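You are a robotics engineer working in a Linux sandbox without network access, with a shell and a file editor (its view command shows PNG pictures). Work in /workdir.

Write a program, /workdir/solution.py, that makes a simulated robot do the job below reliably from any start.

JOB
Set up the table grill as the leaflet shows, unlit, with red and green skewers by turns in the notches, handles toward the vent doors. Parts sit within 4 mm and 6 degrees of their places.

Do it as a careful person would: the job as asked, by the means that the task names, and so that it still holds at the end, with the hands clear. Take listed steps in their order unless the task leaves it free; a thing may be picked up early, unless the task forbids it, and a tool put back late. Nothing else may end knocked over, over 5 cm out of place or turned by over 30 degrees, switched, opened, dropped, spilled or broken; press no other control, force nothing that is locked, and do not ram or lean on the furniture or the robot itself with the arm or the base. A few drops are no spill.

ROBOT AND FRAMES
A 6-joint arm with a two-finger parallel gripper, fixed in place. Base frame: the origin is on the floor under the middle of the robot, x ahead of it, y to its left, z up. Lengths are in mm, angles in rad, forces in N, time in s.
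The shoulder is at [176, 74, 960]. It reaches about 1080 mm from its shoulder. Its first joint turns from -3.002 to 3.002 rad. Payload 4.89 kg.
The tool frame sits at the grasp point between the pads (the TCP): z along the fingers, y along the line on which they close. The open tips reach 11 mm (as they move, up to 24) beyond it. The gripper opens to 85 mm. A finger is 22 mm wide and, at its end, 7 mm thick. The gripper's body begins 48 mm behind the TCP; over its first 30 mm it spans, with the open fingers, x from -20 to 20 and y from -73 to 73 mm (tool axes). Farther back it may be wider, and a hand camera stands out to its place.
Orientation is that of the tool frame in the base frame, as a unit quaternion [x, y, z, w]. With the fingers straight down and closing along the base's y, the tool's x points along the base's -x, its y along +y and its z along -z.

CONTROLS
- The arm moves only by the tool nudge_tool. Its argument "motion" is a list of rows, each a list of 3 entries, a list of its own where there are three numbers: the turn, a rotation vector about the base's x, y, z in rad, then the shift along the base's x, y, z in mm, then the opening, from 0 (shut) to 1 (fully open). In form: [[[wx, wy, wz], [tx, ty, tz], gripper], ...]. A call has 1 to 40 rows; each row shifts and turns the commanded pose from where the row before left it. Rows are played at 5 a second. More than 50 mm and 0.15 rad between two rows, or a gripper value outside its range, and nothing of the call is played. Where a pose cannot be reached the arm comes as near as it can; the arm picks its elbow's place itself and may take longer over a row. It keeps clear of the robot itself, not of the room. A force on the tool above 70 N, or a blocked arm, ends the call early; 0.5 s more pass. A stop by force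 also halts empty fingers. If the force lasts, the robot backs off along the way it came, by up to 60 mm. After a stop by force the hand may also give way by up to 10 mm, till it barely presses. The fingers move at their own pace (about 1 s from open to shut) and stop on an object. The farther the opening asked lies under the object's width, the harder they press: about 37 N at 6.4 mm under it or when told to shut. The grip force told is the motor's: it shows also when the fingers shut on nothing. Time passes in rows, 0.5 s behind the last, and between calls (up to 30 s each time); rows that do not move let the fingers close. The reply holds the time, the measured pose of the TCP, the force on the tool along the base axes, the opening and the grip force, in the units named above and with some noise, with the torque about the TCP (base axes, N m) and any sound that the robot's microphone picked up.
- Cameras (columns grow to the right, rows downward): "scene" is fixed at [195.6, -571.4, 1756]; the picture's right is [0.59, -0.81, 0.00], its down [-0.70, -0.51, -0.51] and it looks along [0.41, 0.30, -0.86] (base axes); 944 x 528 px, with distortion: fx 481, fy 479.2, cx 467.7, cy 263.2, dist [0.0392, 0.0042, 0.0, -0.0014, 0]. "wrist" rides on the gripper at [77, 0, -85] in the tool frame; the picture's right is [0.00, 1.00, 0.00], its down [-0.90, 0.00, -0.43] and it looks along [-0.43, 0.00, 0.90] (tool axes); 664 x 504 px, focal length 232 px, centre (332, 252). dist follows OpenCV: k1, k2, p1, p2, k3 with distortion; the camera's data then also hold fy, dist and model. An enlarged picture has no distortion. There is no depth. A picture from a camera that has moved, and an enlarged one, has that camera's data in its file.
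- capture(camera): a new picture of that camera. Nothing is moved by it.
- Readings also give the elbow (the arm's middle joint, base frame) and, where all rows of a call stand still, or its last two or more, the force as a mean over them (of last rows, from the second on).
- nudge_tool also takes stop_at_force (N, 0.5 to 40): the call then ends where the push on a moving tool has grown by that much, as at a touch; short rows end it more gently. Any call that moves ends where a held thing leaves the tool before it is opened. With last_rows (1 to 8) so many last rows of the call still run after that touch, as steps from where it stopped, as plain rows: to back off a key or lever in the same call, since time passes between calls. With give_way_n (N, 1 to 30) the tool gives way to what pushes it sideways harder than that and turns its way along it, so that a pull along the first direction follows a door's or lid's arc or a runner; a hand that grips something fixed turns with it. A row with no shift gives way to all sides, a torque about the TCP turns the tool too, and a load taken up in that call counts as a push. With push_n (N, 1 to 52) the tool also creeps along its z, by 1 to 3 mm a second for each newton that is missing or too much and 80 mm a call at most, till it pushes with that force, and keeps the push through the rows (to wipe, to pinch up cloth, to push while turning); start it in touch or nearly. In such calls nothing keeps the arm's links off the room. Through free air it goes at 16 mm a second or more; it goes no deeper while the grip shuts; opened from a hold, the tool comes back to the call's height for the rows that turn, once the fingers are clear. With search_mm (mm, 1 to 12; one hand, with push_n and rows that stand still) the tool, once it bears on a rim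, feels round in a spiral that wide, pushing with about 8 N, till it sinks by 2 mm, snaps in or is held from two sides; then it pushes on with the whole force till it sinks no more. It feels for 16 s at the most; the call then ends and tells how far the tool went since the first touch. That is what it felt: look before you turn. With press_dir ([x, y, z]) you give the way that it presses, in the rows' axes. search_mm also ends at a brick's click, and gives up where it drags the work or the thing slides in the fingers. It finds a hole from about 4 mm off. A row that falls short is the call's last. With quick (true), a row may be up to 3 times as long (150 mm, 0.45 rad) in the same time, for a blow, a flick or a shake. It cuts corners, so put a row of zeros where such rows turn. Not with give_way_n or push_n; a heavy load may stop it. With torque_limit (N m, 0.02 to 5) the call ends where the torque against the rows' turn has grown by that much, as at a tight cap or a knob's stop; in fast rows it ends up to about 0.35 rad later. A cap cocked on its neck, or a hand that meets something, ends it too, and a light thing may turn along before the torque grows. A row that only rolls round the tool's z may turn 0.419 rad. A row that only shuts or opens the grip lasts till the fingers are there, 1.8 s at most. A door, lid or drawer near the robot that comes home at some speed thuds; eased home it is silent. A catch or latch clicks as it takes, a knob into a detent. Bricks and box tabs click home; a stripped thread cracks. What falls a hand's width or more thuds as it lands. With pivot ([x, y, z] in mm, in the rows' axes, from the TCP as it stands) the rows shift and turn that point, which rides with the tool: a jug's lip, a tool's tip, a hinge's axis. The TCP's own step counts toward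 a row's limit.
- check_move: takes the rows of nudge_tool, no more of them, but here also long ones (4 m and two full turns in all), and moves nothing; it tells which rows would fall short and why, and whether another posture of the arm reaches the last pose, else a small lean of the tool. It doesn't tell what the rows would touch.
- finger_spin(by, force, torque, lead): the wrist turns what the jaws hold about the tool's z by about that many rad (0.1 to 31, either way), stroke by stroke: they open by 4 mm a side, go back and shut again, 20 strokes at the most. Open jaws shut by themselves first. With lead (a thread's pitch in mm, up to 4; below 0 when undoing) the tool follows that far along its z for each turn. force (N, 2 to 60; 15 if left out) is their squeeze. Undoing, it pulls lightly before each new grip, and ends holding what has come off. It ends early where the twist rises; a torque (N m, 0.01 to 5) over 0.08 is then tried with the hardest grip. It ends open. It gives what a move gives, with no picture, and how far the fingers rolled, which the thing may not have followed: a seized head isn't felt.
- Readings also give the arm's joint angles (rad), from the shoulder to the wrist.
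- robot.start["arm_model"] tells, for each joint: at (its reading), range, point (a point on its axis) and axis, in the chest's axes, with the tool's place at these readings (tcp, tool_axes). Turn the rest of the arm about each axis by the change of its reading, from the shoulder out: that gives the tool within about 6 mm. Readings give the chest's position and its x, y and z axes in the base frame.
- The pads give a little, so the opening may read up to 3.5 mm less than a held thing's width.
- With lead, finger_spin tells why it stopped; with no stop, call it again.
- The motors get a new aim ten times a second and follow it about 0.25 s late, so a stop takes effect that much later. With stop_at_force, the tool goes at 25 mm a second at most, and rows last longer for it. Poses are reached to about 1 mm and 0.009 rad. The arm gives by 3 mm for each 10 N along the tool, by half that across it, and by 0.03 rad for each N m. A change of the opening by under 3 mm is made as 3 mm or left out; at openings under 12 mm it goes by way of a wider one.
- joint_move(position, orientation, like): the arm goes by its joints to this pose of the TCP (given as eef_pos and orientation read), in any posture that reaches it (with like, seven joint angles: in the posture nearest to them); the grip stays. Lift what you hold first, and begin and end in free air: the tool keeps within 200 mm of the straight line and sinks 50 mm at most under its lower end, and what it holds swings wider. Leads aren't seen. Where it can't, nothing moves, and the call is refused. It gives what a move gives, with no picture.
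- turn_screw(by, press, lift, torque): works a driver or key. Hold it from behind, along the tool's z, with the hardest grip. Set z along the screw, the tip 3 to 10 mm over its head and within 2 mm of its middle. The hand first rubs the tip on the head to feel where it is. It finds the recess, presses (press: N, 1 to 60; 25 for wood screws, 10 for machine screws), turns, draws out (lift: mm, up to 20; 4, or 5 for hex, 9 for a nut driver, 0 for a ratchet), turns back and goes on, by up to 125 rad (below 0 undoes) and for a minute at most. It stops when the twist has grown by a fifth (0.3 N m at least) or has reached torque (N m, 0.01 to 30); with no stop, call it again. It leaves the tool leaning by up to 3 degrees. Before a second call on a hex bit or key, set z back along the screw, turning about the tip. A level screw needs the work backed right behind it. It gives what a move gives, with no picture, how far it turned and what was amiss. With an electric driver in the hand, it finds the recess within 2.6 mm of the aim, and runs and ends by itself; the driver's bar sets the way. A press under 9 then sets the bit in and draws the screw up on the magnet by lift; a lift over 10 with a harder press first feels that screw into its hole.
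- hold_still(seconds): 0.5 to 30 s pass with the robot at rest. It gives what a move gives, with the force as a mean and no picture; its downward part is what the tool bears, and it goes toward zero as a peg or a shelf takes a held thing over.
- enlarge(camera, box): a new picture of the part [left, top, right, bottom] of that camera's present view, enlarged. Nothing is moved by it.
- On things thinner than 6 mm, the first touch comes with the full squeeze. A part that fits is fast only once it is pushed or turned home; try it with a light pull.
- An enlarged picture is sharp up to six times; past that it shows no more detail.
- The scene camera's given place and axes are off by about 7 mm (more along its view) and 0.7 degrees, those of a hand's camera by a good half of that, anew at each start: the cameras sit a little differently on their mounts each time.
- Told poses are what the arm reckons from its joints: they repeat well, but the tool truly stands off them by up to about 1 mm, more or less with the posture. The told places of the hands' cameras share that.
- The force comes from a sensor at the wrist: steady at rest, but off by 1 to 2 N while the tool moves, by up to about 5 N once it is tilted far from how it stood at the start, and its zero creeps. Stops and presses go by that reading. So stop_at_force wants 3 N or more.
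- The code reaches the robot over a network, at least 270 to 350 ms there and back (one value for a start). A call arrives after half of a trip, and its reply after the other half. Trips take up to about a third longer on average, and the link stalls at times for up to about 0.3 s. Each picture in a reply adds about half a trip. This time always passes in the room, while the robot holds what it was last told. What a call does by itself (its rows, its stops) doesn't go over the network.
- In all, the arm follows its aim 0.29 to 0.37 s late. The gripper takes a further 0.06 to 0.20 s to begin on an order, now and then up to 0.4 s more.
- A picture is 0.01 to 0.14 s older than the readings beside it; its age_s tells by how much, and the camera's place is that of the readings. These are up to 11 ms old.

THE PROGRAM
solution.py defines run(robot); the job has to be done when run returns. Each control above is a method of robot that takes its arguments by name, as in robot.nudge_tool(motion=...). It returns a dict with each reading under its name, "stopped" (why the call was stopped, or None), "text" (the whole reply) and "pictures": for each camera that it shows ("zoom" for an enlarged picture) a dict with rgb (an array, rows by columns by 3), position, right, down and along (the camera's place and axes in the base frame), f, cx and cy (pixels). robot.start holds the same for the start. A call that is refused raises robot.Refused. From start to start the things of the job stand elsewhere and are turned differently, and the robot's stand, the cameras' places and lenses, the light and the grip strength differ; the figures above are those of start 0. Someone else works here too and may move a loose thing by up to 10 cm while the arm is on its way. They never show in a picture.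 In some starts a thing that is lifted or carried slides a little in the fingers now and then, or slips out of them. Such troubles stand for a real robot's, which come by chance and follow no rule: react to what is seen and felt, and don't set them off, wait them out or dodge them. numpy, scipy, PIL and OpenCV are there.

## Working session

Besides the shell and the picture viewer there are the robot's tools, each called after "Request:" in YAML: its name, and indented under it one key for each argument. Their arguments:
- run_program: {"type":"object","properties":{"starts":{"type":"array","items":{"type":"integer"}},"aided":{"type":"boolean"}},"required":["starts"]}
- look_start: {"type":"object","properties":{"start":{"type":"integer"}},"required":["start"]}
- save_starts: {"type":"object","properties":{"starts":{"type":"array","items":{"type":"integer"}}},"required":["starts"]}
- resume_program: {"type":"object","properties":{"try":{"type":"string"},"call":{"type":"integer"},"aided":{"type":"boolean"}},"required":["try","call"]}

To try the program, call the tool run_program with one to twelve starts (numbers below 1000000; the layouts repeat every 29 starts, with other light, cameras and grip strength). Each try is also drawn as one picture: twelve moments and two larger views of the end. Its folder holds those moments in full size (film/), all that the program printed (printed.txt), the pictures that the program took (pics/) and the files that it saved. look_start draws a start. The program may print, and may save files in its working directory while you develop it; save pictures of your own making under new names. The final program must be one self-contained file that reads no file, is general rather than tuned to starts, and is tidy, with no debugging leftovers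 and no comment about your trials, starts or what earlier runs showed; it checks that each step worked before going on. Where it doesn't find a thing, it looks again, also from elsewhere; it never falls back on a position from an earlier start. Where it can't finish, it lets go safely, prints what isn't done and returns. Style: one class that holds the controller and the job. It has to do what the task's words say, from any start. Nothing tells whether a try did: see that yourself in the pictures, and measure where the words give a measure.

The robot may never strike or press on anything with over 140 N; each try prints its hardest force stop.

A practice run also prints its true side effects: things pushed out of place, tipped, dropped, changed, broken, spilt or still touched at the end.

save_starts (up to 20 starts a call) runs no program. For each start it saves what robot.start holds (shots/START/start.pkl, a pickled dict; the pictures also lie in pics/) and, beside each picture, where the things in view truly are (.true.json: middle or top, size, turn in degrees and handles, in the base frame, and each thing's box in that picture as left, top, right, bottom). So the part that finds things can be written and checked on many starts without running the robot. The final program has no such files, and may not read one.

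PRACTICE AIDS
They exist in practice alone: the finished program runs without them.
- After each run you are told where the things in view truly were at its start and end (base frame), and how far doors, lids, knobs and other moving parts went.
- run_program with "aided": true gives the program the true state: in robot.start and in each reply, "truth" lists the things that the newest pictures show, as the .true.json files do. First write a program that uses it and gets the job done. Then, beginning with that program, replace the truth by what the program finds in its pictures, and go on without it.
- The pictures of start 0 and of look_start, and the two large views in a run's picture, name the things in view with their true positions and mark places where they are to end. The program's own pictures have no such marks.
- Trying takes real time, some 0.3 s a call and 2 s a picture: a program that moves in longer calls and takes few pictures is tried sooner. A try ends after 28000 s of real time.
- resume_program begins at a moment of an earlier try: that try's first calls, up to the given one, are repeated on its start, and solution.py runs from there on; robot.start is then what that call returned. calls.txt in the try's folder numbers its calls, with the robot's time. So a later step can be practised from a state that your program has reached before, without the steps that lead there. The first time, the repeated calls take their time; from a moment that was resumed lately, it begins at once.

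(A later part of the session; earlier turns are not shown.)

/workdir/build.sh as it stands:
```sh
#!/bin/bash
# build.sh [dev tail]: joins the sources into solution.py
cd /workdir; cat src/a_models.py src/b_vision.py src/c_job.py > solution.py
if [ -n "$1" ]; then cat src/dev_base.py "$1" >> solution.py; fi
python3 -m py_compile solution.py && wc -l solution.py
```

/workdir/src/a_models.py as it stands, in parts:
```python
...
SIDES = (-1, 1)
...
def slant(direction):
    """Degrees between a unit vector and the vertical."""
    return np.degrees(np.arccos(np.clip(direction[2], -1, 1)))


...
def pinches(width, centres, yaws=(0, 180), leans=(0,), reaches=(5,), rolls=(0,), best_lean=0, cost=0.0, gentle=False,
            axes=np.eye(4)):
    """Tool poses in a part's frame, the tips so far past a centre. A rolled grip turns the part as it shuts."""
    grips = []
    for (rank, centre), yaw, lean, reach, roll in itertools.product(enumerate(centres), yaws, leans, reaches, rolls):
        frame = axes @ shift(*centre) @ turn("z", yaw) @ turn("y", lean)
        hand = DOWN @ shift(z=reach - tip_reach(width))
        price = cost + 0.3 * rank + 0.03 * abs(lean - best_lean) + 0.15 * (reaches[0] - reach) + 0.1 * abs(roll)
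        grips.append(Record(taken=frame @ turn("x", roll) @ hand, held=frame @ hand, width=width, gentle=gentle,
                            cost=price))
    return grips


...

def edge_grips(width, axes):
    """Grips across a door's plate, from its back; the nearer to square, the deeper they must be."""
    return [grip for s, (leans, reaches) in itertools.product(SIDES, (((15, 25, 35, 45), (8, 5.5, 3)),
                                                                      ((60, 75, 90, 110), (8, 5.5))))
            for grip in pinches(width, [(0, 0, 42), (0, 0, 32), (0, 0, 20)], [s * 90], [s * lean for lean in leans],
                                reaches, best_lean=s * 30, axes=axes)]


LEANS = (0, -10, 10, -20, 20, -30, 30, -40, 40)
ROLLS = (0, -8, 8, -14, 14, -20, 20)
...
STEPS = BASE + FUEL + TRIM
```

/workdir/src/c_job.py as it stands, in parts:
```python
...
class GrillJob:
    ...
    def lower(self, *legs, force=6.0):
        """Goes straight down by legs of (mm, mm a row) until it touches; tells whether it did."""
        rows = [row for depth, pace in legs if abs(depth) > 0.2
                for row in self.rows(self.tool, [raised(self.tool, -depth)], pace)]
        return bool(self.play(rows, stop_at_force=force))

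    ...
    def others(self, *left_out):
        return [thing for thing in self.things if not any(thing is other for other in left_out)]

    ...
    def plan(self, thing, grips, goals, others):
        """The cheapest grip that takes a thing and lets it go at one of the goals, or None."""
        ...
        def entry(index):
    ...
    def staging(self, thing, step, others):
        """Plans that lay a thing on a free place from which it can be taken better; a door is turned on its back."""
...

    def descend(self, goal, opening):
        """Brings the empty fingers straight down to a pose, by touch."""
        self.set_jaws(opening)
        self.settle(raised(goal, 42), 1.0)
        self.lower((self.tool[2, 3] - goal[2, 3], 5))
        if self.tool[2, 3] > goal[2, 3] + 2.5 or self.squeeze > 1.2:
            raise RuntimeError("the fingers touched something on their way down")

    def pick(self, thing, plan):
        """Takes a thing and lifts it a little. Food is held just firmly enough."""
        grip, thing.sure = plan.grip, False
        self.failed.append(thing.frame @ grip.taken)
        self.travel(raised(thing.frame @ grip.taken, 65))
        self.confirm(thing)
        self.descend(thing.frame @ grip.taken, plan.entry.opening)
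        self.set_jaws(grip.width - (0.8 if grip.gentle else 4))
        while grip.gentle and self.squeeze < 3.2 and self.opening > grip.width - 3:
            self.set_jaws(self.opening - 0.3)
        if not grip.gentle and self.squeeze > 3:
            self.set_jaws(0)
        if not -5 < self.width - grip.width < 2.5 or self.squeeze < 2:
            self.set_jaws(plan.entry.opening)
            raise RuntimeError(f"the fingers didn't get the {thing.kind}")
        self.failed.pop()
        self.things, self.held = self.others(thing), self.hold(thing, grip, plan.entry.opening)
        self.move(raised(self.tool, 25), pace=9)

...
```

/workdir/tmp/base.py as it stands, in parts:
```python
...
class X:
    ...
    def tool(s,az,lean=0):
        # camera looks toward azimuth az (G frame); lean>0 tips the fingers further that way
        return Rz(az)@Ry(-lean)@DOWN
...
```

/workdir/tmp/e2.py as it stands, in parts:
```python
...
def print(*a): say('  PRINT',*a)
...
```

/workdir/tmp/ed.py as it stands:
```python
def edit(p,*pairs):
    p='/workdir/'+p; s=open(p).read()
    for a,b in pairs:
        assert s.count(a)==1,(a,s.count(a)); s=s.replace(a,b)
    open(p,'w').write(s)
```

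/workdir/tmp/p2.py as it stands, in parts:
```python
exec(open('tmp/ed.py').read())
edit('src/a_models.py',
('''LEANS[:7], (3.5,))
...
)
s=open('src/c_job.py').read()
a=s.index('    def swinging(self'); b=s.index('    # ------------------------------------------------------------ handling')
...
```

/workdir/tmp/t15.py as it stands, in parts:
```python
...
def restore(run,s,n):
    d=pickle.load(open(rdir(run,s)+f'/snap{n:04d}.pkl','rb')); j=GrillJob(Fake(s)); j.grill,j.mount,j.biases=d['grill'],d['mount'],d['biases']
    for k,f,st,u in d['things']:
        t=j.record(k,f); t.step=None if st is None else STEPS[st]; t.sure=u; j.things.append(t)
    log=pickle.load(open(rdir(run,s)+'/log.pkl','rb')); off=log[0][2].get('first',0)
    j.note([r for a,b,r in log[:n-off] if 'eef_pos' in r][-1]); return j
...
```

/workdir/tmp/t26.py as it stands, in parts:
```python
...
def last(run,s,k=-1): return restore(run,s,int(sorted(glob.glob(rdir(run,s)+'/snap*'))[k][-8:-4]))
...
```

```bash
cd /workdir && cat > tmp/p3.py <<'E'
exec(open('tmp/ed.py').read())
s=open('src/a_models.py').read()
a=s.index('def edge_grips('); b=s.index('LEANS = (0, -10')
s=s[:a]+'''def edge_grips(width, axes):
    """Grips across a door's plate, from its back."""
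    return [grip for s, (reaches, extras) in itertools.product(SIDES, (((8, 5.5), {}), ((3,), {"cost": 1.5, "feel": 3})))
            for grip in pinches(width, [(0, 0, z) for z in (42, 32, 37, 47, 24, 14)], [s * 90],
                                [s * lean for lean in (15, 25, 35, 45, 60, 75, 90, 110)], reaches, best_lean=s * 30,
                                axes=axes, **extras)]


'''+s[b:]
open('src/a_models.py','w').write(s)
edit('src/a_models.py',
('''            axes=np.eye(4)):
    """Tool poses in a part's frame, the tips so far past a centre. A rolled grip turns the part as it shuts."""
''','''            feel=0.0, axes=np.eye(4)):
    """Tool poses in a part's frame, the tips so far past a centre, and up to feel deeper if nothing is in the way.
    A rolled grip turns the part as it shuts."""
'''),
('''                            cost=price))''','''                            feel=feel, cost=price))'''))
edit('src/c_job.py',
('''    def descend(self, goal, opening):''','''    def descend(self, goal, opening, feel=0.0):'''),
('''        self.lower((self.tool[2, 3] - goal[2, 3], 5))
        if self.tool[2, 3] > goal[2, 3] + 2.5 or self.squeeze > 1.2:''','''        self.lower((self.tool[2, 3] - goal[2, 3], 5), (feel, 1))
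        if self.tool[2, 3] > goal[2, 3] + 2.5 or self.squeeze > 1.2 + feel:'''),
('''        self.descend(thing.frame @ grip.taken, plan.entry.opening)
''','''        self.descend(thing.frame @ grip.taken, plan.entry.opening, grip.feel)
'''))
E
python3 tmp/p3.py; cd tmp; cat > t28.py <<'E'
exec(open('t26.py').read().split("\nif __name__")[0])
for run,s,k in ((20,38,-1),(20,42,None),(20,44,None),(20,34,None)):
    if k is None:
        n={42:163,44:170,34:242}[s]; j=restore(run,s,n)
    else: j=last(run,s)
    for th in [t for t in j.things if t.kind=='vent door' and not t.step]:
        t=time.time(); ps=j.staging(th,STEPS[7],j.others(th)); print(s,[p and (round(p.cost,1),p.grip.feel,round(p.entry.room,1),p.entry.opening,round(slant(-(th.frame@p.grip.taken)[:3,2]))) for p in ps],round(time.time()-t))
E
OMP_NUM_THREADS=1 python3 t28.py | sed 's/np.float64//g; s/(\([-0-9.]*\))/\1/g'
```

```text
38 [(20.2, 3, 1.4, 62, 29), None, None, None] 9
42 [(3.0, 0.0, 5.1, 76, 47), None, (17.8, 0.0, 3.5, 76, 33), None, None] 14
44 [(2.8, 0.0, 6.0, 76, 47), None, (17.8, 0.0, 6.5, 76, 2), None, None] 15
44 [(2.1, 0.0, 10, 76, 16), (2.1, 0.0, 6.2, 36, 34)] 4
34 [(3.3, 0.0, 4.7, 70, 47), None, (17.4, 0.0, 4.5, 65.0, 33), None, None] 12
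34 [(6.6, 0.0, 3.0, 70, 57), (6.3, 0.0, 2.6, 74, 52), (5.2, 0.0, 3.5, 76, 53), (6.0, 0.0, 4.4, 74, 48), None] 14
```

```bash
cd /workdir && ./build.sh tmp/e2.py && wc -l solution.py src/*.py && OMP_NUM_THREADS=1 timeout 550 python3 tmp/mock.py 16 0 4 7 18 2>&1 | tail -20
```

```text
1682 solution.py
  1682 solution.py
   507 src/a_models.py
   320 src/b_vision.py
   746 src/c_job.py
    24 src/dev_base.py
  3279 total
0 done 17 sim 797 cpu 32
4 done 17 sim 757 cpu 38
7 done 17 sim 854 cpu 43
18 done 17 sim 824 cpu 39
```

```bash
cd /workdir && cat src/c_job.py
```

```text
# ---------------------------------------------------------------- the job

CRUISE, SKIM = RIM + 42, 75.0
WORKPLACE = (-570, 540, -270, 270)
HIDEOUTS = [Record(middle=(-340, -140, 25), outlooks=((-50, 30, 280), (0, 45, 280), (50, 30, 280)),
                   area=(-440, -240, -200, -80), floors=(0,)),
            Record(middle=(0, 0, 80), outlooks=((-60, 15, 300), (0, 0, 300), (60, 15, 300)),
                   area=(-190, 190, -130, 150), floors=(0, 55, 82, RIM, RIM + 12))]
NUDGES = [(0, 0), (0, -0.8), (0, 0.8), (0.8, 0), (-0.8, 0)]
GOES = 8


class GrillJob:
    """Controls the arm and works through the leaflet. A setback raises RuntimeError and the step starts anew."""

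    def __init__(self, robot):
        self.robot = robot
        start = robot.start
        self.shoulder = np.array(start["chest position"], float) + start["arm_model"]["point"][0]
        self.lens = make_view(start["pictures"]["wrist"])
        self.mount, self.biases = np.eye(4), [np.zeros(3)]
        self.opening = FULL_OPENING
        self.grill = self.held = None
        self.grill_moved = False
        self.things, self.failed, self.doubts = [], [], []
        self.side = 0
        self.note(start)

    # ------------------------------------------------------------ moving

    def note(self, reply):
        self.reading = np.array(reply["eef_pos"], float)
        self.tool = pose(Rotation.from_quat(reply["orientation"]).as_matrix(),
                         self.reading + np.mean(self.biases, axis=0))
        self.width, self.squeeze = reply["gripper_width"], reply["gripper_force"]
        return reply.get("stopped")

    def rows(self, start, path, pace):
        """Rows along a path of poses, pace mm long at the most."""
        rows = []
        for a, b in zip([start, *path], path):
            turned, moved = spin(a, b), b[:3, 3] - a[:3, 3]
            count = int(max(norm(turned) / 0.14, norm(moved) / pace)) + 1
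            rows += [[(turned / count).tolist(), (moved / count).tolist(), self.opening / FULL_OPENING]] * count
        return rows

    def play(self, rows, **options):
        """Plays rows; tells why they were stopped, if they were."""
        for first in range(0, len(rows), 40):
            stopped = self.note(self.robot.nudge_tool(motion=rows[first:first + 40], **options))
            if self.held and (self.width < self.held.grip.width - 5 or self.squeeze < 1):
                kind, self.held = self.held.thing.kind, None
                raise RuntimeError(f"the {kind} slipped out of the fingers")
            if stopped:
                return stopped
        return None

    def move(self, *path, pace=45.0):
        stopped = self.play(self.rows(self.tool, [*path, path[-1]], pace))
        if not stopped and apart(self.tool, path[-1])[0] > 3:
            stopped = self.play(self.rows(self.tool, [path[-1]] * 2, pace))
        if stopped or apart(self.tool, path[-1])[0] > 8:
            raise RuntimeError(f"the arm didn't get there ({stopped})")

    def set_jaws(self, opening):
        self.opening = float(np.clip(opening, 0, FULL_OPENING))
        self.play(self.rows(self.tool, [self.tool] * 2, 1))

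    def settle(self, goal, tolerance, point=(0, 0, 0)):
        """Moves to a pose near by, until a point of the tool frame is that close to its place."""
        for _ in range(5):
            miss = carry(goal, point) - carry(self.tool, point)
            if norm(miss[:2]) < tolerance and abs(miss[2]) < 1.5 and apart(goal, self.tool)[1] < 0.6 * tolerance:
                return
            self.move(goal, pace=20)

    def lower(self, *legs, force=6.0):
        """Goes straight down by legs of (mm, mm a row) until it touches; tells whether it did."""
        rows = [row for depth, pace in legs if abs(depth) > 0.2
                for row in self.rows(self.tool, [raised(self.tool, -depth)], pace)]
        return bool(self.play(rows, stop_at_force=force))

    def headroom(self, points):
        """How far points must rise to pass over the loose parts and, where they are near it, the grill."""
        if self.grill is None:
            return 0.0
        x, y, z = carry(inv(self.grill), points).T
        beside = np.hypot(np.maximum(np.abs(x) - 140, 0), np.maximum(np.abs(y - 10) - 130, 0))
        return (np.interp(beside, (40, 110), (CRUISE, SKIM)) - z).max()

    def route(self, start, goal, held=None):
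        """Poses that lead over everything from start to goal, or None."""
        hand = hand_model(round(held.grip.width if held else FULL_OPENING))
        loads = [(hand, np.eye(4))] + ([(held.thing.shape, held.frame)] if held else [])
        points = np.vstack([carry(frame, np.vstack([body.corners, body.skin[::8]])) for body, frame in loads])
        tall = [thing for thing in self.things if thing.kind == "leaflet"]
        for extra, way in itertools.product((0, 70), crossings(start, goal)):
            way = [raised(p, max(0, extra + self.headroom(carry(p, points)))) for p in way]
            if all(self.wrist_room(p) > 0 for p in way[1:]) and \
                    all(self.gap(body, p @ frame, tall) > 12 for p in way[1::2] for body, frame in loads):
                return way
        return None

    def travel(self, goal):
        """Goes up, across and down to a pose."""
        legs = [self.route(self.tool, goal, self.held)]
        if legs[0] is None and self.grill is not None:
            hub = self.grill @ shift(0, -60, CRUISE + 90) @ turn("z", 90) @ DOWN
            legs = [self.route(self.tool, hub, self.held), self.route(hub, goal, self.held)]
        if None in legs:
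            raise RuntimeError("no way leads there")
        way = [p for leg in legs for p in leg]
        spills = self.held is not None and self.held.thing.kind == "glaze pot"
        self.move(way[0], *way, way[-1], goal, pace=20 if spills else 42)

    # ------------------------------------------------------------ room to move

    def gap(self, body, frame, things):
        """The least distance between a body at this pose and the things, up to 15 mm."""
        least = 15.0
        for thing in things:
            if least > 0:
                least = distance(body, thing.shape, inv(thing.frame) @ frame, least)
        return least

    def wrist_room(self, tool):
        """How far the wrist stays from the table, the grill and the leaflet; below 0 out of reach."""
        arm = posture(tool, self.shoulder)
        if arm is None or self.grill is None:
            return -1.0 if arm is None else np.inf
        return min([arm.joints[:, 2].min() - self.grill[2, 3]] + [
            depths(thing.shape.solid, carry(inv(thing.frame), arm.joints)).min()
            for thing in self.things if thing.kind in ("grill", "leaflet")]) - WRIST_RADIUS - 10

    def room(self, tool, opening, things):
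        """How far the hand and the wrist stay from the table and the things; below 0 out of reach."""
        hand, wrist = hand_model(round(opening)), self.wrist_room(tool)
        if wrist < 0:
            return wrist
        above_table = carry(tool, hand.corners)[:, 2].min() - self.grill[2, 3] + MAT_THICKNESS
        return min(wrist, above_table, self.gap(hand, tool, things))

    def parts(self):
        return [thing for thing in self.things if thing.kind in GRIPS]

    def others(self, *left_out):
        return [thing for thing in self.things if not any(thing is other for other in left_out)]

    def missing(self):
        """For each kind, how many parts have no known place."""
        return {kind: sum(s.kind == kind for s in STEPS) - sum(t.kind == kind for t in self.things) for kind in GRIPS}

    # ------------------------------------------------------------ looking

    def photo(self, points):
        """A picture of the hand camera, enlarged to these points."""
        size = np.array(self.lens.rgb.shape[1::-1], float)
        self.lens.camera = self.tool @ CAMERA @ self.mount
        pixels = np.clip(project(self.lens, points), 0, size)
        half = size / 2 * np.clip(((np.ptp(pixels, axis=0) + 24) / size).max(), 0.2, 1)
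        middle = np.clip((pixels.min(0) + pixels.max(0)) / 2, half, size - half)
        if half[0] > 0.45 * size[0]:
            picture = self.robot.capture(camera="wrist")["pictures"]["wrist"]
        else:
            box = np.r_[middle - half, middle + half].round().astype(int).tolist()
            picture = self.robot.enlarge(camera="wrist", box=box)["pictures"]["zoom"]
        view = make_view(picture, self.mount, self.width)
        self.biases = [*self.biases[-7:], view.tool[:3, 3] - self.reading]
        self.tool = view.tool.copy()
        return view

    def look(self, target, radius, away, side=0, zenith=15):
        """Looks at a place from the robot's side, or so many degrees round from it."""
        toward = heading(self.shoulder - target) + side
        choices = itertools.product((0, -15, 15, -30, 30, -60, 60), (0, 12, -12, 24, 36), (1, 0.85, 1.2))
        for round_by, more, scale in sorted(choices, key=lambda c: abs(c[0]) / 3 + abs(c[1]) + 60 * abs(c[2] - 1)):
            eye = shift(*target) @ turn("z", toward + round_by) @ turn("y", zenith + more) @ shift(z=away * scale)
            tool = eye @ turn("z", -90) @ turn("x", 180) @ inv(CAMERA)
            if posture(raised(tool, 10), self.shoulder) and (
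                    self.grill is None or self.room(tool, FULL_OPENING, self.things) > 14):
                self.travel(tool)
                if self.opening < FULL_OPENING:
                    self.set_jaws(FULL_OPENING)
                return self.photo(carry(eye, block(-radius, radius, -radius, radius, 0, 0) - away * scale * UP))
        raise RuntimeError("found no place to look from")

    def look_round(self, grill, outlooks, radius=150, middle=(0, 0, 80)):
        """Looks from outlooks of (degrees round from the grill's front, degrees from above, distance)."""
        target = carry(grill, middle)
        front = heading(-grill[:3, 1]) - heading(self.shoulder - target)
        return [self.look(target, radius, away, front + side, zenith) for side, zenith, away in outlooks]

    def covers(self, *left_out):
        return [(thing.shape.solid, thing.frame, 0.3) for thing in self.others(*left_out) if thing.kind != "leaflet"]

    def record(self, kind, frame):
        return Record(kind=kind, shape=MODELS[kind], frame=frame, step=None, sure=False, score=1.0)

    def find_grill(self):
        """Finds the grill from afar, looking again from elsewhere while that fails."""
        picture = self.robot.start["pictures"]["scene"]
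        for attempt in range(4):
            chart = make_chart([make_view(picture)], np.eye(4), (0, 1100, -1000, 1000), 6)
            guess = sweep(MODELS["rim"], chart, attempt // 2 + 1, (710, 750, 790))[-1].frame
            target = np.r_[guess[:2, 3], 860]
            if self.measure_grill(target):
                return
            self.look(carry(turn("z", (-45, 45)[attempt % 2]), target), 260, 400)
            picture = self.robot.capture(camera="scene")["pictures"]["scene"]
        raise RuntimeError("didn't find the grill")

    def measure_grill(self, target):
        """Fits the grill near a place, and the hand camera's mount with it; tells whether it is there."""
        views = [self.look(target, 260, 400, side, 20) for side in (-35, 35)]
        chart = make_chart(views, shift(*target[:2]), (-120, 120, -120, 120), 4, margin=160)
        grill = sweep(MODELS["rim"], chart, 1, range(674, 830, 8))[0].frame
        grill = refine(MODELS["rim"], grill, views, [], (9, 9, 9, 1e-3, 1e-3, 5), (9, 6, 4, 3))
        views += self.look_round(grill, ((75, 25, 300), (0, 55, 270), (-75, 25, 300), (0, 0, 300)))
        grill, mount = calibrate(views, grill, self.mount, (9, 9, 7, 5, 4, 3, 2, 1.5, 1, 1))
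        if agreement(MODELS["grill"], grill, views[2:], []) < 0.5:
            return False
        placed = [thing for thing in self.things if thing.step]
        for thing in placed:
            thing.frame = grill @ inv(self.grill) @ thing.frame
        self.grill, self.mount, self.things = grill, mount, [self.record("grill", grill), *placed]
        return True

    def sight_grill(self, views, covers):
        """Where the grill stands as seen from these views, which takes out the arm's own error."""
        return refine(MODELS["grill"], self.grill, views, covers, (1, 1, 0.4, 0.03, 0.03, 0.25), (2.5, 1.5, 1, 1))

    def outlines(self):
        return [(thing.shape.bodies, thing.frame) for thing in self.things if thing.kind in ("grill", "leaflet")]

    def survey(self):
        """Looks the whole workplace over and finds what is not yet in its seat."""
        self.take_stock([self.look(carry(self.grill, (x, -10, 0)), 290, 430, self.side, zenith)
                         for x, zenith in ((380, 4), (170, 22), (-40, 4), (-250, 22), (-400, 10))])

    def take_stock(self, views):
        self.things = [thing for thing in self.things if thing.step or thing.kind not in GRIPS]
        for kind, area in (("mat", (-120, 120, -120, 120)), ("leaflet", (-450, 450, 170, 450))):
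            if not any(thing.kind == kind for thing in self.things):
                chart = make_chart(views, self.grill, area, 6, self.outlines(), 480)
                frame = sweep(MODELS[kind], chart, 1)[0].frame
                frame = refine(MODELS[kind], frame, views, self.covers(), (9, 9, 0.1, 0.01, 0.01, 3), (12, 8, 5, 3, 2))
                self.things.append(self.record(kind, frame))
        chart = make_chart(views, self.grill, WORKPLACE, 2.5, self.outlines())
        for thing in self.detect(chart, self.missing(), (0, -MAT_THICKNESS), self.parts(), 0.3 if self.side else 0.42):
            thing.sure = self.level(thing) and thing.score > 0.5
            self.things.append(thing)

    def search(self, kind, hideout):
        """Looks for lost parts of a kind where the survey shows little: in the doors' stands or at the grill."""
        views = self.look_round(self.grill, hideout.outlooks, 200, hideout.middle)
        chart = make_chart(views, self.grill, hideout.area, 2.5)
        known = [thing for thing in self.things if thing.kind == kind]
        for thing in self.detect(chart, {kind: self.missing()[kind]}, hideout.floors, known, 0.45):
            x, _, z = carry(inv(self.grill) @ thing.frame, thing.shape.corners).T
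            if z.min() < 25 or np.abs(x).min() < 125:
                self.things.append(thing)

    def detect(self, chart, wanted, floors, known, least):
        """Up to so many things of each kind that the chart shows besides the known ones, the surest first."""
        def best(limit):
            found = []
            for thing in sorted(guesses, key=lambda guess: -guess.score):
                if thing.score > limit and sum(other.kind == thing.kind for other in found) < wanted[thing.kind] \
                        and not any(overlap(thing, other) for other in known + found):
                    found.append(thing)
            return found

        guesses, covers = [], self.covers()
< truncated lines 276-446 >
...vel, _, rising = (thing.frame @ axes)[2, :3]
            if abs(level) < 0.62 and rising > -0.4:
                releases = [(release @ inv(axes), cost) for release, cost in [*leaning, (ON_BACK, 2)]]
                goals = offer(spots, around, ON_BACK @ inv(axes), releases)
                goals += offer(spots, (-30, 0, 30), ON_KNOB, [(ON_KNOB, 12)], checked=False)
                plans.append(self.plan(thing, across, goals, others))
        goals = offer(spots, around, ON_BACK, [*leaning, (ON_BACK, 0)])
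        return [*plans, self.plan(thing, grips + SQUARE_KNOB_GRIPS, goals, others)]

    def shoving(self, thing, step, others):
        """A stroke of the fingers that moves a thing, on or toward the board, to where it can be taken; or None."""
        def outside(frame):
            mat = next(other for other in others if other.kind == "mat")
            return (np.abs(carry(inv(mat.frame) @ frame, thing.shape.middle)) - mat.shape.half)[:2].max()

        strokes = []
        for stroke in sweeps(thing) if "skewer" in thing.kind else pushes(thing, self.grill[2, 3]):
            room = min(self.room(raised(tool, height), PUSHER, others)
                       for tool in stroke.path[::5] for height in (0, 12, 30, 60))
            space = self.gap(thing.shape, raised(stroke.landed, 5), others)
            if room > 1.5 and space > 2 and outside(stroke.landed) < max(12, outside(thing.frame)):
                stroke.cost += self.strain(stroke.path[0], 80) + self.strain(stroke.path[-1], 80) + 5 / room + 2 / space
                strokes += [stroke] if stroke.cost < np.inf else []
        for stroke in sorted(strokes, key=lambda stroke: stroke.cost)[:30]:
            landed = self.record(thing.kind, stroke.landed)
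            plans = [self.seating(landed, step, others)]
            if thing.kind == "vent door":
                plans += self.staging(landed, step, others)
            if any(plan and plan.entry.room > 3 for plan in plans):
                return stroke
        return None

    # ------------------------------------------------------------ handling

    def confirm(self, thing):
        """Checks from where the hand is that a thing still lies as it did."""
        if self.opening < FULL_OPENING:
            self.set_jaws(FULL_OPENING)
        view = self.photo(carry(thing.frame, thing.shape.corners))
        fit = self.fits(thing, [view], [thing.frame], (2.5, 2.5, 0.5, 0.5, 0.5, 2.5))[0]
        if fit.score < 0.3 or offset(thing.shape, fit.frame, thing.frame)[0] > 5:
            raise RuntimeError(f"the {thing.kind} has moved")
        if thing.kind != "vent door":
            thing.frame = fit.frame

    def descend(self, goal, opening, feel=0.0):
        """Brings the empty fingers straight down to a pose, by touch."""
        self.set_jaws(opening)
        self.settle(raised(goal, 42), 1.0)
        self.lower((self.tool[2, 3] - goal[2, 3], 5), (feel, 1))
        if self.tool[2, 3] > goal[2, 3] + 2.5 or self.squeeze > 1.2 + feel:
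            raise RuntimeError("the fingers touched something on their way down")

    def pick(self, thing, plan):
        """Takes a thing and lifts it a little. Food is held just firmly enough."""
        grip, thing.sure = plan.grip, False
        self.failed.append(thing.frame @ grip.taken)
        self.travel(raised(thing.frame @ grip.taken, 65))
        self.confirm(thing)
        self.descend(thing.frame @ grip.taken, plan.entry.opening, grip.feel)
        self.set_jaws(grip.width - (0.8 if grip.gentle else 4))
        while grip.gentle and self.squeeze < 3.2 and self.opening > grip.width - 3:
            self.set_jaws(self.opening - 0.3)
        if not grip.gentle and self.squeeze > 3:
            self.set_jaws(0)
        if not -5 < self.width - grip.width < 2.5 or self.squeeze < 2:
            self.set_jaws(plan.entry.opening)
            raise RuntimeError(f"the fingers didn't get the {thing.kind}")
        self.failed.pop()
        self.things, self.held = self.others(thing), self.hold(thing, grip, plan.entry.opening)
        self.move(raised(self.tool, 25), pace=9)

    def regard(self, *also):
        """Sees how the thing sits in the fingers, unless they hide it, in a picture that also shows these points."""
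        held = self.held
        view = self.photo(np.vstack([carry(self.tool @ held.frame, held.thing.shape.corners), *also]))
        if not held.grip.gentle:
            pads = view.tool @ shift(z=tip_reach(held.grip.width) - 6)
            pads = pads @ turn("y", np.degrees(np.arctan2(-pads[2, 0], -pads[2, 2])))
            slides = itertools.product(((0, 0, 0), (0, 0, 5), (-5, 0, 0), (5, 0, 0)), (0, -3, 3, -9, 9, -16, 16))
            starts = [pads @ shift(*slide) @ turn("y", a) @ inv(pads) @ view.tool @ held.frame for slide, a in slides]
            level_play = 0.6 if held.thing.kind == "log" else 2
            fit = self.fits(held.thing, [view], starts, (level_play, 0.3, 2, 0.5, 3, 0.5), pads)[0]
            if fit.score > 0.25:
                held.frame = inv(view.tool) @ fit.frame
        return view

    def aim(self, seat):
        """Where the grill stands as seen from over a seat, with a thing in the hand."""
        views = [self.regard(carry(seat, block(-70, 70, -40, 40, 0, 30)))]
        if views[0].f > 1.2 * self.lens.f:
            views.append(self.photo(carry(self.grill, MODELS["grill"].corners)))
        covers = [(self.held.thing.shape.solid, views[0].tool @ self.held.frame, -1.0), *self.covers()]
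        grill = self.sight_grill(views, covers)
        self.grill_moved = agreement(MODELS["grill"], grill, views, covers) < 0.3
        if self.grill_moved:
            raise RuntimeError("the grill isn't where it was")
        return grill

    def insert(self, step, plan):
        """Brings the held thing over its seat, aims by sight and lowers it by touch."""
        local = inv(self.grill) @ plan.goal.frame
        aside = pose(place=self.grill[:3, 1] * step.standoff)
        self.travel(raised(aside @ plan.goal.frame @ inv(self.held.frame), step.mouth + 14))
        for dx, dy in NUDGES:
            for _ in range(3):
                seat = self.aim(plan.goal.frame) @ shift(dx, dy) @ local
                goal = seat @ inv(self.held.frame)
                above = raised(aside @ goal, step.mouth + 6)
                mm, degrees = apart(self.tool, above)
                self.move(above, pace=20)
                if mm < 3 and degrees < 1 or not step.tight:
                    break
            self.settle(raised(goal, step.mouth + 3), 0.35 if step.tight else 0.6, self.held.frame[:3, 3])
            lowest = (seat @ plan.grip.held)[2, 3] + plan.lift if plan.lift else -np.inf
            end, home = max(goal[2, 3] - 2, lowest), max(goal[2, 3], lowest) + 2.5
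            depth = self.tool[2, 3] - end
            first = min(depth, 7) if step.tight else 0
            last = min(depth - first, 5)
            self.lower((first, 1.5), (depth - first - last, 5), (last, 1.5), force=5)
            if step.tight and home <= self.tool[2, 3] < goal[2, 3] + step.mouth - 3:
                self.lower((self.tool[2, 3] - end, 1.5), force=13)
            if self.tool[2, 3] < home:
                return
            self.move(raised(goal, step.mouth + 6), pace=10)
        raise RuntimeError(f"the {step.kind} doesn't go in")

    def set_down(self, frame):
        """Lays the held thing down by touch."""
        self.travel(raised(frame @ inv(self.held.frame), 30))
        self.regard()
        self.settle(raised(frame @ inv(self.held.frame), 25), 0.8)
        self.lower((19, 4), (6, 1.5), force=4)

    def release(self, opening, square=False):
        """Opens the fingers, squares up the thing with a second pinch if asked, and takes them up and away."""
        thing, width = self.held.thing, self.held.grip.width
        thing.frame, thing.sure, self.held = self.tool @ self.held.frame, False, None
        self.things.append(thing)
        self.set_jaws(opening)
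        if square:
            self.set_jaws(width - 8)
            self.set_jaws(opening)
        self.retreat()

    def retreat(self):
        """Takes the opened fingers up and away."""
        if self.squeeze > 0.6:
            self.set_jaws(self.opening + 3)
        self.lower((-18, 5))
        self.move(raised(self.tool, max(45, self.grill[2, 3] + RIM + 30 - self.tool[2, 3])), pace=20)
        self.set_jaws(FULL_OPENING)

    # ------------------------------------------------------------ the steps

    def place(self, thing, step, plan):
        self.pick(thing, plan)
        self.insert(step, plan)
        self.release(plan.exit.opening, square=step.kind == "log")
        self.seated(thing, step, [self.photo(carry(thing.frame, 1.5 * thing.shape.corners))])

    def lay_ready(self, thing, plan):
        self.pick(thing, plan)
        self.set_down(plan.goal.frame)
        self.release(plan.exit.opening)
        thing.frame = plan.goal.landed

    def slide(self, thing, plan):
        """Nips a thing that lies near its seat and slides it there."""
        thing.sure = False
        self.travel(raised(thing.frame @ plan.grip.taken, 65))
        self.descend(thing.frame @ plan.grip.taken, plan.entry.opening)
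        self.set_jaws(plan.grip.width - 5)
        for _ in range(3):
            if not self.play(self.rows(self.tool, [plan.goal.frame @ plan.grip.held] * 2, 1.5), stop_at_force=15):
                break
        self.set_jaws(plan.exit.opening)
        self.retreat()
        thing.frame = plan.goal.frame

    def shove(self, thing, stroke):
        thing.sure = False
        self.travel(raised(stroke.path[0], 65))
        self.descend(stroke.path[0], PUSHER)
        self.play(self.rows(self.tool, stroke.path[1:], 5), stop_at_force=6)
        back = min(stroke.path[:-1], key=lambda tool: abs(apart(tool, self.tool)[0] - 10))
        self.move(raised(back, 1), raised(back, 60), pace=20)
        thing.frame = stroke.landed

    def candidates(self, step, within=np.inf):
        """The loose parts for a step that are so near to its seat, the nearest first."""
        def away(thing):
            return norm(carry(thing.frame, thing.shape.middle) - carry(self.grill @ step.seat, thing.shape.middle))
        return sorted((thing for thing in self.things
                       if thing.kind == step.kind and not thing.step and away(thing) < within), key=away)

    def install(self, step):
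        """One go at a step: its part ends in the seat, or ready for the next go."""
        self.recover()
        if self.missing()[step.kind]:
            self.survey()
        for hideout in HIDEOUTS:
            if self.missing()[step.kind]:
                self.search(step.kind, hideout)
        astray = self.candidates(step, 18)
        loose = astray[:1] or self.candidates(step)
        if not loose:
            raise RuntimeError(f"found no {step.kind}")
        if astray and self.seated(loose[0], step, self.locate(loose[0]), 3.0):
            return
        for thing in loose:
            if not thing.sure:
                self.locate(thing)
            plan = self.seating(thing, step, self.others(thing))
            if plan:
                return self.place(thing, step, plan)
            if step.kind == "log" and abs(thing.frame[2, 3] - (self.grill @ step.seat)[2, 3]) < 4:
                plan = self.seating(thing, step, self.others(thing), LOG_NIPS)
                if plan:
                    return self.slide(thing, plan)
        plans = [plan for thing in loose for plan in self.staging(thing, step, self.others(thing)) if plan]
        if plans:
            plan = min(plans, key=lambda plan: plan.cost)
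            return self.lay_ready(plan.thing, plan)
        for thing in loose:
            thing.sure = False
            if carry(inv(self.grill) @ thing.frame, thing.shape.corners)[:, 2].min() < 10:
                self.locate(thing)
                stroke = self.shoving(thing, step, self.others(thing))
                thing.sure = False
                if stroke:
                    return self.shove(thing, stroke)
        raise RuntimeError(f"found no way to take the {step.kind}")

    def recover(self):
        """Lays a held thing back where it was taken, and measures the grill anew if it has moved."""
        if self.held:
            opening = self.held.opening
            self.set_down(self.held.origin)
            self.release(opening)
        if self.grill_moved:
            if not self.measure_grill(carry(self.grill, (0, 0, RIM))):
                raise RuntimeError("didn't find the grill again")
            self.grill_moved = False

    def done(self, step):
        return any(thing.step is step for thing in self.things)

    def complete(self, steps):
        """Does the steps in their order; tells whether all are done. A part that stays a little off is noted."""
        for step in steps:
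            for go in range(GOES):
                self.side = (0, 0, -30, 30)[go % 4]
                if not self.done(step):
                    self.attempt(self.install, step)
            if not self.done(step):
                if self.held or not self.candidates(step, 6):
                    return False
                self.candidates(step)[0].step = step
                self.doubts.append(step)
        return True

    def review(self, steps, outlooks):
        """Looks again at the parts of these steps; those that have left their seats count as loose."""
        views = self.look_round(self.grill, outlooks)
        for thing in self.parts():
            if any(thing.step is step for step in steps):
                self.seated(thing, thing.step, views, 3.3)

    def withdraw(self):
        """Lets go of a held thing where it finds a hold, and takes the hand up and clear."""
        if self.held:
            opening = self.held.opening
            self.lower((self.tool[2, 3] - self.grill[2, 3], 5))
            self.release(opening)
        self.move(raised(self.tool, max(0.0, self.headroom(carry(self.tool, hand_model(85).corners)))))

    def attempt(self, action, *arguments):
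        """Runs an action and reports a setback."""
        try:
            action(*arguments)
        except (RuntimeError, self.robot.Refused) as setback:
            print(f"Setback: {setback}")

    def build(self):
        self.find_grill()
        if self.complete(BASE + FUEL):
            self.attempt(self.review, FUEL, ((-70, 14, 230), (70, 14, 230)))
            if self.complete(FUEL + TRIM):
                self.attempt(self.review, TRIM, ((70, 25, 270), (0, 50, 250), (-70, 25, 270)))
                self.complete(TRIM)

    def work(self):
        for action in (self.build, self.recover, self.withdraw):
            self.attempt(action)
        left = [step.kind for step in STEPS if not self.done(step) or any(step is doubt for doubt in self.doubts)]
        print("Not in place: " + ", ".join(left) if left else "The grill is set up.")


def run(robot):
    GrillJob(robot).work()
```

```bash
cd /workdir && sed -n 272,450p src/c_job.py
```

```text
                    found.append(thing)
            return found

        guesses, covers = [], self.covers()
        for kind in [kind for kind in MODELS if wanted.get(kind)]:
            shape = MODELS[kind]
            for guess in sweep(shape, chart, wanted[kind] + 2, floors, 2 + len(shape.rests), known + best(0.62)):
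                frame = refine(shape, guess.frame, chart.views, covers, (4, 4, 5, 8, 8, 6), (5, 3, 2, 1.5, 1))
                thing = self.record(kind, frame)
                thing.score = guess.score ** 0.25 * self.merit(shape, frame, chart.views, covers) ** 0.75
                guesses.append(thing)
        return best(least)

    def level(self, thing):
        """Lays a thing's pose flat on the board if it is all but so; tells whether it is."""
        shape = thing.shape
        frame = max((thing.frame @ twin for twin in shape.twins), key=lambda twin: twin[2, 2] - 1e-3 * twin[0, 0])
        thing.frame, rest = frame, shape.rests[0]
        flat = shift(*frame[:2, 3], self.grill[2, 3]) @ turn("z", heading(frame[:3, 0])) @ rest
        if thing.kind == "vent door" or norm(carry(flat, shape.corners) - carry(frame, shape.corners), axis=1).max() > 5:
            return False
        thing.frame = flat
        return True

    def merit(self, shape, frame, views, covers):
        """The pictures' agreement with a pose, less where the thing would reach into the table."""
        sunk = self.grill[2, 3] - MAT_THICKNESS - carry(frame, shape.corners)[:, 2].min()
        return agreement(shape, frame, views, covers) * np.interp(sunk, (2, 8), (1, 0.3))

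    def fits(self, thing, views, starts, spread, axes=None):
        """Fits from several start poses, the first of which is the likeliest; the best comes first."""
        covers = self.covers(thing)
        fits = [self.record(thing.kind, refine(thing.shape, start, views, covers, spread, axes=axes)) for start in starts]
        for fit in fits:
            fit.score = self.merit(thing.shape, fit.frame, views, covers)
        return sorted(fits, key=lambda fit: -fit.score - 0.04 * (fit is fits[0]))

    def locate(self, thing):
        """Fits a thing anew from two sides, and gives those views; forgets it if it isn't there."""
        shape = thing.shape
        for _ in range(3):
            middle = carry(thing.frame, shape.middle)
            views = [self.look(middle, shape.radius + 45, 150 + shape.radius, self.side + side, 25) for side in (-45, 45)]
            self.things = self.others(thing)
            taken = [other for other in self.parts() if other.kind == thing.kind or not other.step]
            x, y, _ = carry(inv(self.grill), middle)
            chart = make_chart(views, self.grill, (x - 110, x + 110, y - 110, y + 110), 2.0)
            floors = {0, -MAT_THICKNESS, max(0, round(carry(inv(self.grill) @ thing.frame, shape.corners)[:, 2].min()))}
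            starts = [thing.frame] + [guess.frame for guess in sweep(shape, chart, 3, floors, 10, taken)]
            fits = [fit for fit in self.fits(thing, views, starts, (4, 4, 4, 8, 8, 6)) if fit.score > 0.36
                    and not any(overlap(fit, other) for other in taken if other.kind == thing.kind)]
            if not fits:
                raise RuntimeError(f"the {thing.kind} isn't where it was")
            best = next((fit for fit in fits if fit.score > 0.45 and overlap(fit, thing)), fits[0])
            thing.frame, thing.score = best.frame, best.score
            self.things.append(thing)
            if norm(carry(thing.frame, shape.middle) - middle) < 20:
                break
        self.level(thing)
        thing.sure = True
        return views

    def seated(self, thing, step, views, most=2.8):
        """Whether the pictures show a thing within so many mm of a step's seat, and turned as little."""
        grill = self.sight_grill(views, self.covers())
        seat = nearest_twin(thing.shape, grill @ step.seat, thing.frame)
        starts = [seat] + [seat @ shift(*5.0 * side * way) for way in np.eye(3)[:2] for side in SIDES]
        lean = 2 if step.kind == "vent door" else 0.1
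        fit = self.fits(thing, views, starts, (3, 3, 0.1 + lean / 4, lean, 0.1, 3), pose(grill[:3, :3], seat[:3, 3]))[0]
        if len(views) > 1:
            fit = self.fits(thing, views, [fit.frame, raised(seat, 5), thing.frame], (2, 2, 1, 1, 1, 2))[0]
        mm, degrees = offset(thing.shape, fit.frame, seat)
        thing.frame, thing.score = self.grill @ inv(grill) @ fit.frame, fit.score
        thing.step = step if fit.score > 0.3 and mm < most and degrees < most + 1.8 else None
        return thing.step is not None

    # ------------------------------------------------------------ planning

    def leeway(self, tool, width, things, margins, heights):
        """The opening that leaves the most room on the way up from a pose, and that room."""
        best = Record(room=0.0, opening=None)
        for margin in margins:
            opening, room = min(width + 2 * margin, FULL_OPENING), max(margin, 2.0)
            for height in heights:
                if room > best.room:
                    room = min(room, self.room(raised(tool, height), opening, things))
            if room > best.room:
                best = Record(room=room, opening=opening)
        return best

    def strain(self, tool, height):
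        """The cost of a pose from which the tool must be able to rise so far."""
        arm = posture(tool, self.shoulder)
        if arm is None or posture(raised(tool, height), self.shoulder) is None or slant(-tool[:3, 2]) > 72:
            return np.inf
        return 0.25 * abs(arm.roll) + 3 * max(0.0, abs(arm.roll) - 2.6) + 5 * max(0.0, abs(arm.bend - 1.5) - 0.9)

    def plan(self, thing, grips, goals, others):
        """The cheapest grip that takes a thing and lets it go at one of the goals, or None."""
        @functools.lru_cache(maxsize=None)
        def entry(index):
            grip = grips[index]
            tool = thing.frame @ grip.taken
            way = self.leeway(tool, grip.width, others, (10, 7, 4.5, 3), (0, 12, 30, 60))
            if way.room > 1:
                hand = hand_model(round(way.opening))
                way.room = min(way.room, self.room(tool, grip.width, others) + 1,
                               *(1.6 * self.gap(hand, raised(tool, height), [thing]) for height in (0, 10, 20, 35)))
            return way

        options = []
        for index, grip in enumerate(grips):
            tool = thing.frame @ grip.taken
            price = grip.cost + self.strain(tool, 80)
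            price += sum(2 / (1 + max(apart(tool, other)) / 10) for other in self.failed)
            if price < np.inf:
                options += [(price + goal.cost + self.strain(goal.frame @ grip.held, goal.rise), index, goal)
                            for goal in goals]
        best = Record(cost=1e9, squeeze=0.0, grip=None)
        for price, index, goal in sorted(options, key=lambda option: option[0]):
            if price + 0.6 + 0.8 * best.squeeze > best.cost:
                break
            grip, way_in = grips[index], entry(index)
            for lift in goal.lifts if way_in.room > 1.2 else ():
                if price + 5 / way_in.room + 0.8 * best.squeeze > best.cost:
                    break
                way_out = self.leeway(raised(goal.frame @ grip.held, lift), grip.width, others, goal.margins, (0, 12, 35))
                squeeze = 5 / max(way_out.room, 1e-3) + 0.25 * lift
                cost = price + 5 / way_in.room + squeeze
                if way_out.room > 1.2 and cost < best.cost and goal.usable() and self.route(
                        thing.frame @ grip.taken, goal.frame @ grip.held, self.hold(thing, grip)):
                    best = Record(cost=cost, squeeze=squeeze, thing=thing, grip=grip, goal=goal, lift=lift,
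                                  entry=way_in, exit=way_out)
        return best if best.grip else None

    def hold(self, thing, grip, opening=None):
        return Record(thing=thing, grip=grip, frame=inv(grip.held), origin=thing.frame, opening=opening)

    def seating(self, thing, step, others, grips=None):
        """A plan that takes a thing to a step's seat, or None. With grips of its own it stays on the ground."""
        goals = [Record(frame=self.grill @ step.seat @ twin, rise=step.mouth + 30, lifts=(0,) if grips else step.lifts,
                        margins=(3, 2) if grips else step.margins, cost=0.0, usable=lambda: True)
                 for twin in thing.shape.twins if twin[2, 2] > 0.99]
        if grips:
            return self.plan(thing, grips, [min(goals, key=lambda goal: apart(goal.frame, thing.frame)[1])], others)
        others = [other for other in others if not (other.step and other.kind == step.kind == "log")]
        return self.plan(thing, GRIPS[thing.kind], goals, others)

    def staging(self, thing, step, others):
        """Plans that lay a thing on a free place from which it can be taken better; a door is turned on its back."""
        shape, grips, around = thing.shape, GRIPS[thing.kind], range(0, 360, 30)
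        standing = [other for other in others if other.kind != "mat"]
        spots = [self.grill @ shift(x, y) for x in (-340, -240, 240, 340) for y in (-120, -25, 70)]
        spots = [spot for spot in spots if self.gap(MODELS["glaze pot"], spot, standing) > 14]

        def offer(spots, yaws, rest, releases, checked=True):
            """Goals for each place: releases are (pose at which it is let go, cost)."""
            goals = []
            for spot in (spot @ turn("z", yaw) for spot in spots for yaw in yaws):
                landed = self.record(thing.kind, spot @ rest)
                if self.gap(shape, raised(landed.frame, 12), others) > 10:
                    usable = functools.cache(functools.partial(self.seating, landed, step, others))
                    goals += [Record(frame=spot @ release, landed=landed.frame, rise=60, lifts=(0,), margins=(5, 3, 2),
                                     cost=cost, usable=usable if checked else lambda: True) for release, cost in releases]
            return goals

        if thing.kind != "vent door":
            goals = offer(spots, around, shape.rests[0], [(shape.rests[0], 0.5)])
            if thing.kind in ("ash pan", "fire grate"):
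                goals += offer([raised(self.grill, RIM)], (90, -90), np.eye(4), [(np.eye(4), 0)])
            return [self.plan(thing, grips, goals, others)]
        plans = []
        leaning = [(shift(0, -27, 0.8) @ turn("x", -lean), (50 - lean) / 15) for lean in (50, 40, 32, 25)]
        for axes, across in zip(QUARTERS, EDGE_GRIPS):
            level, _, rising = (thing.frame @ axes)[2, :3]
            if abs(level) < 0.62 and rising > -0.4:
                releases = [(release @ inv(axes), cost) for release, cost in [*leaning, (ON_BACK, 2)]]
                goals = offer(spots, around, ON_BACK @ inv(axes), releases)
                goals += offer(spots, (-30, 0, 30), ON_KNOB, [(ON_KNOB, 12)], checked=False)
```

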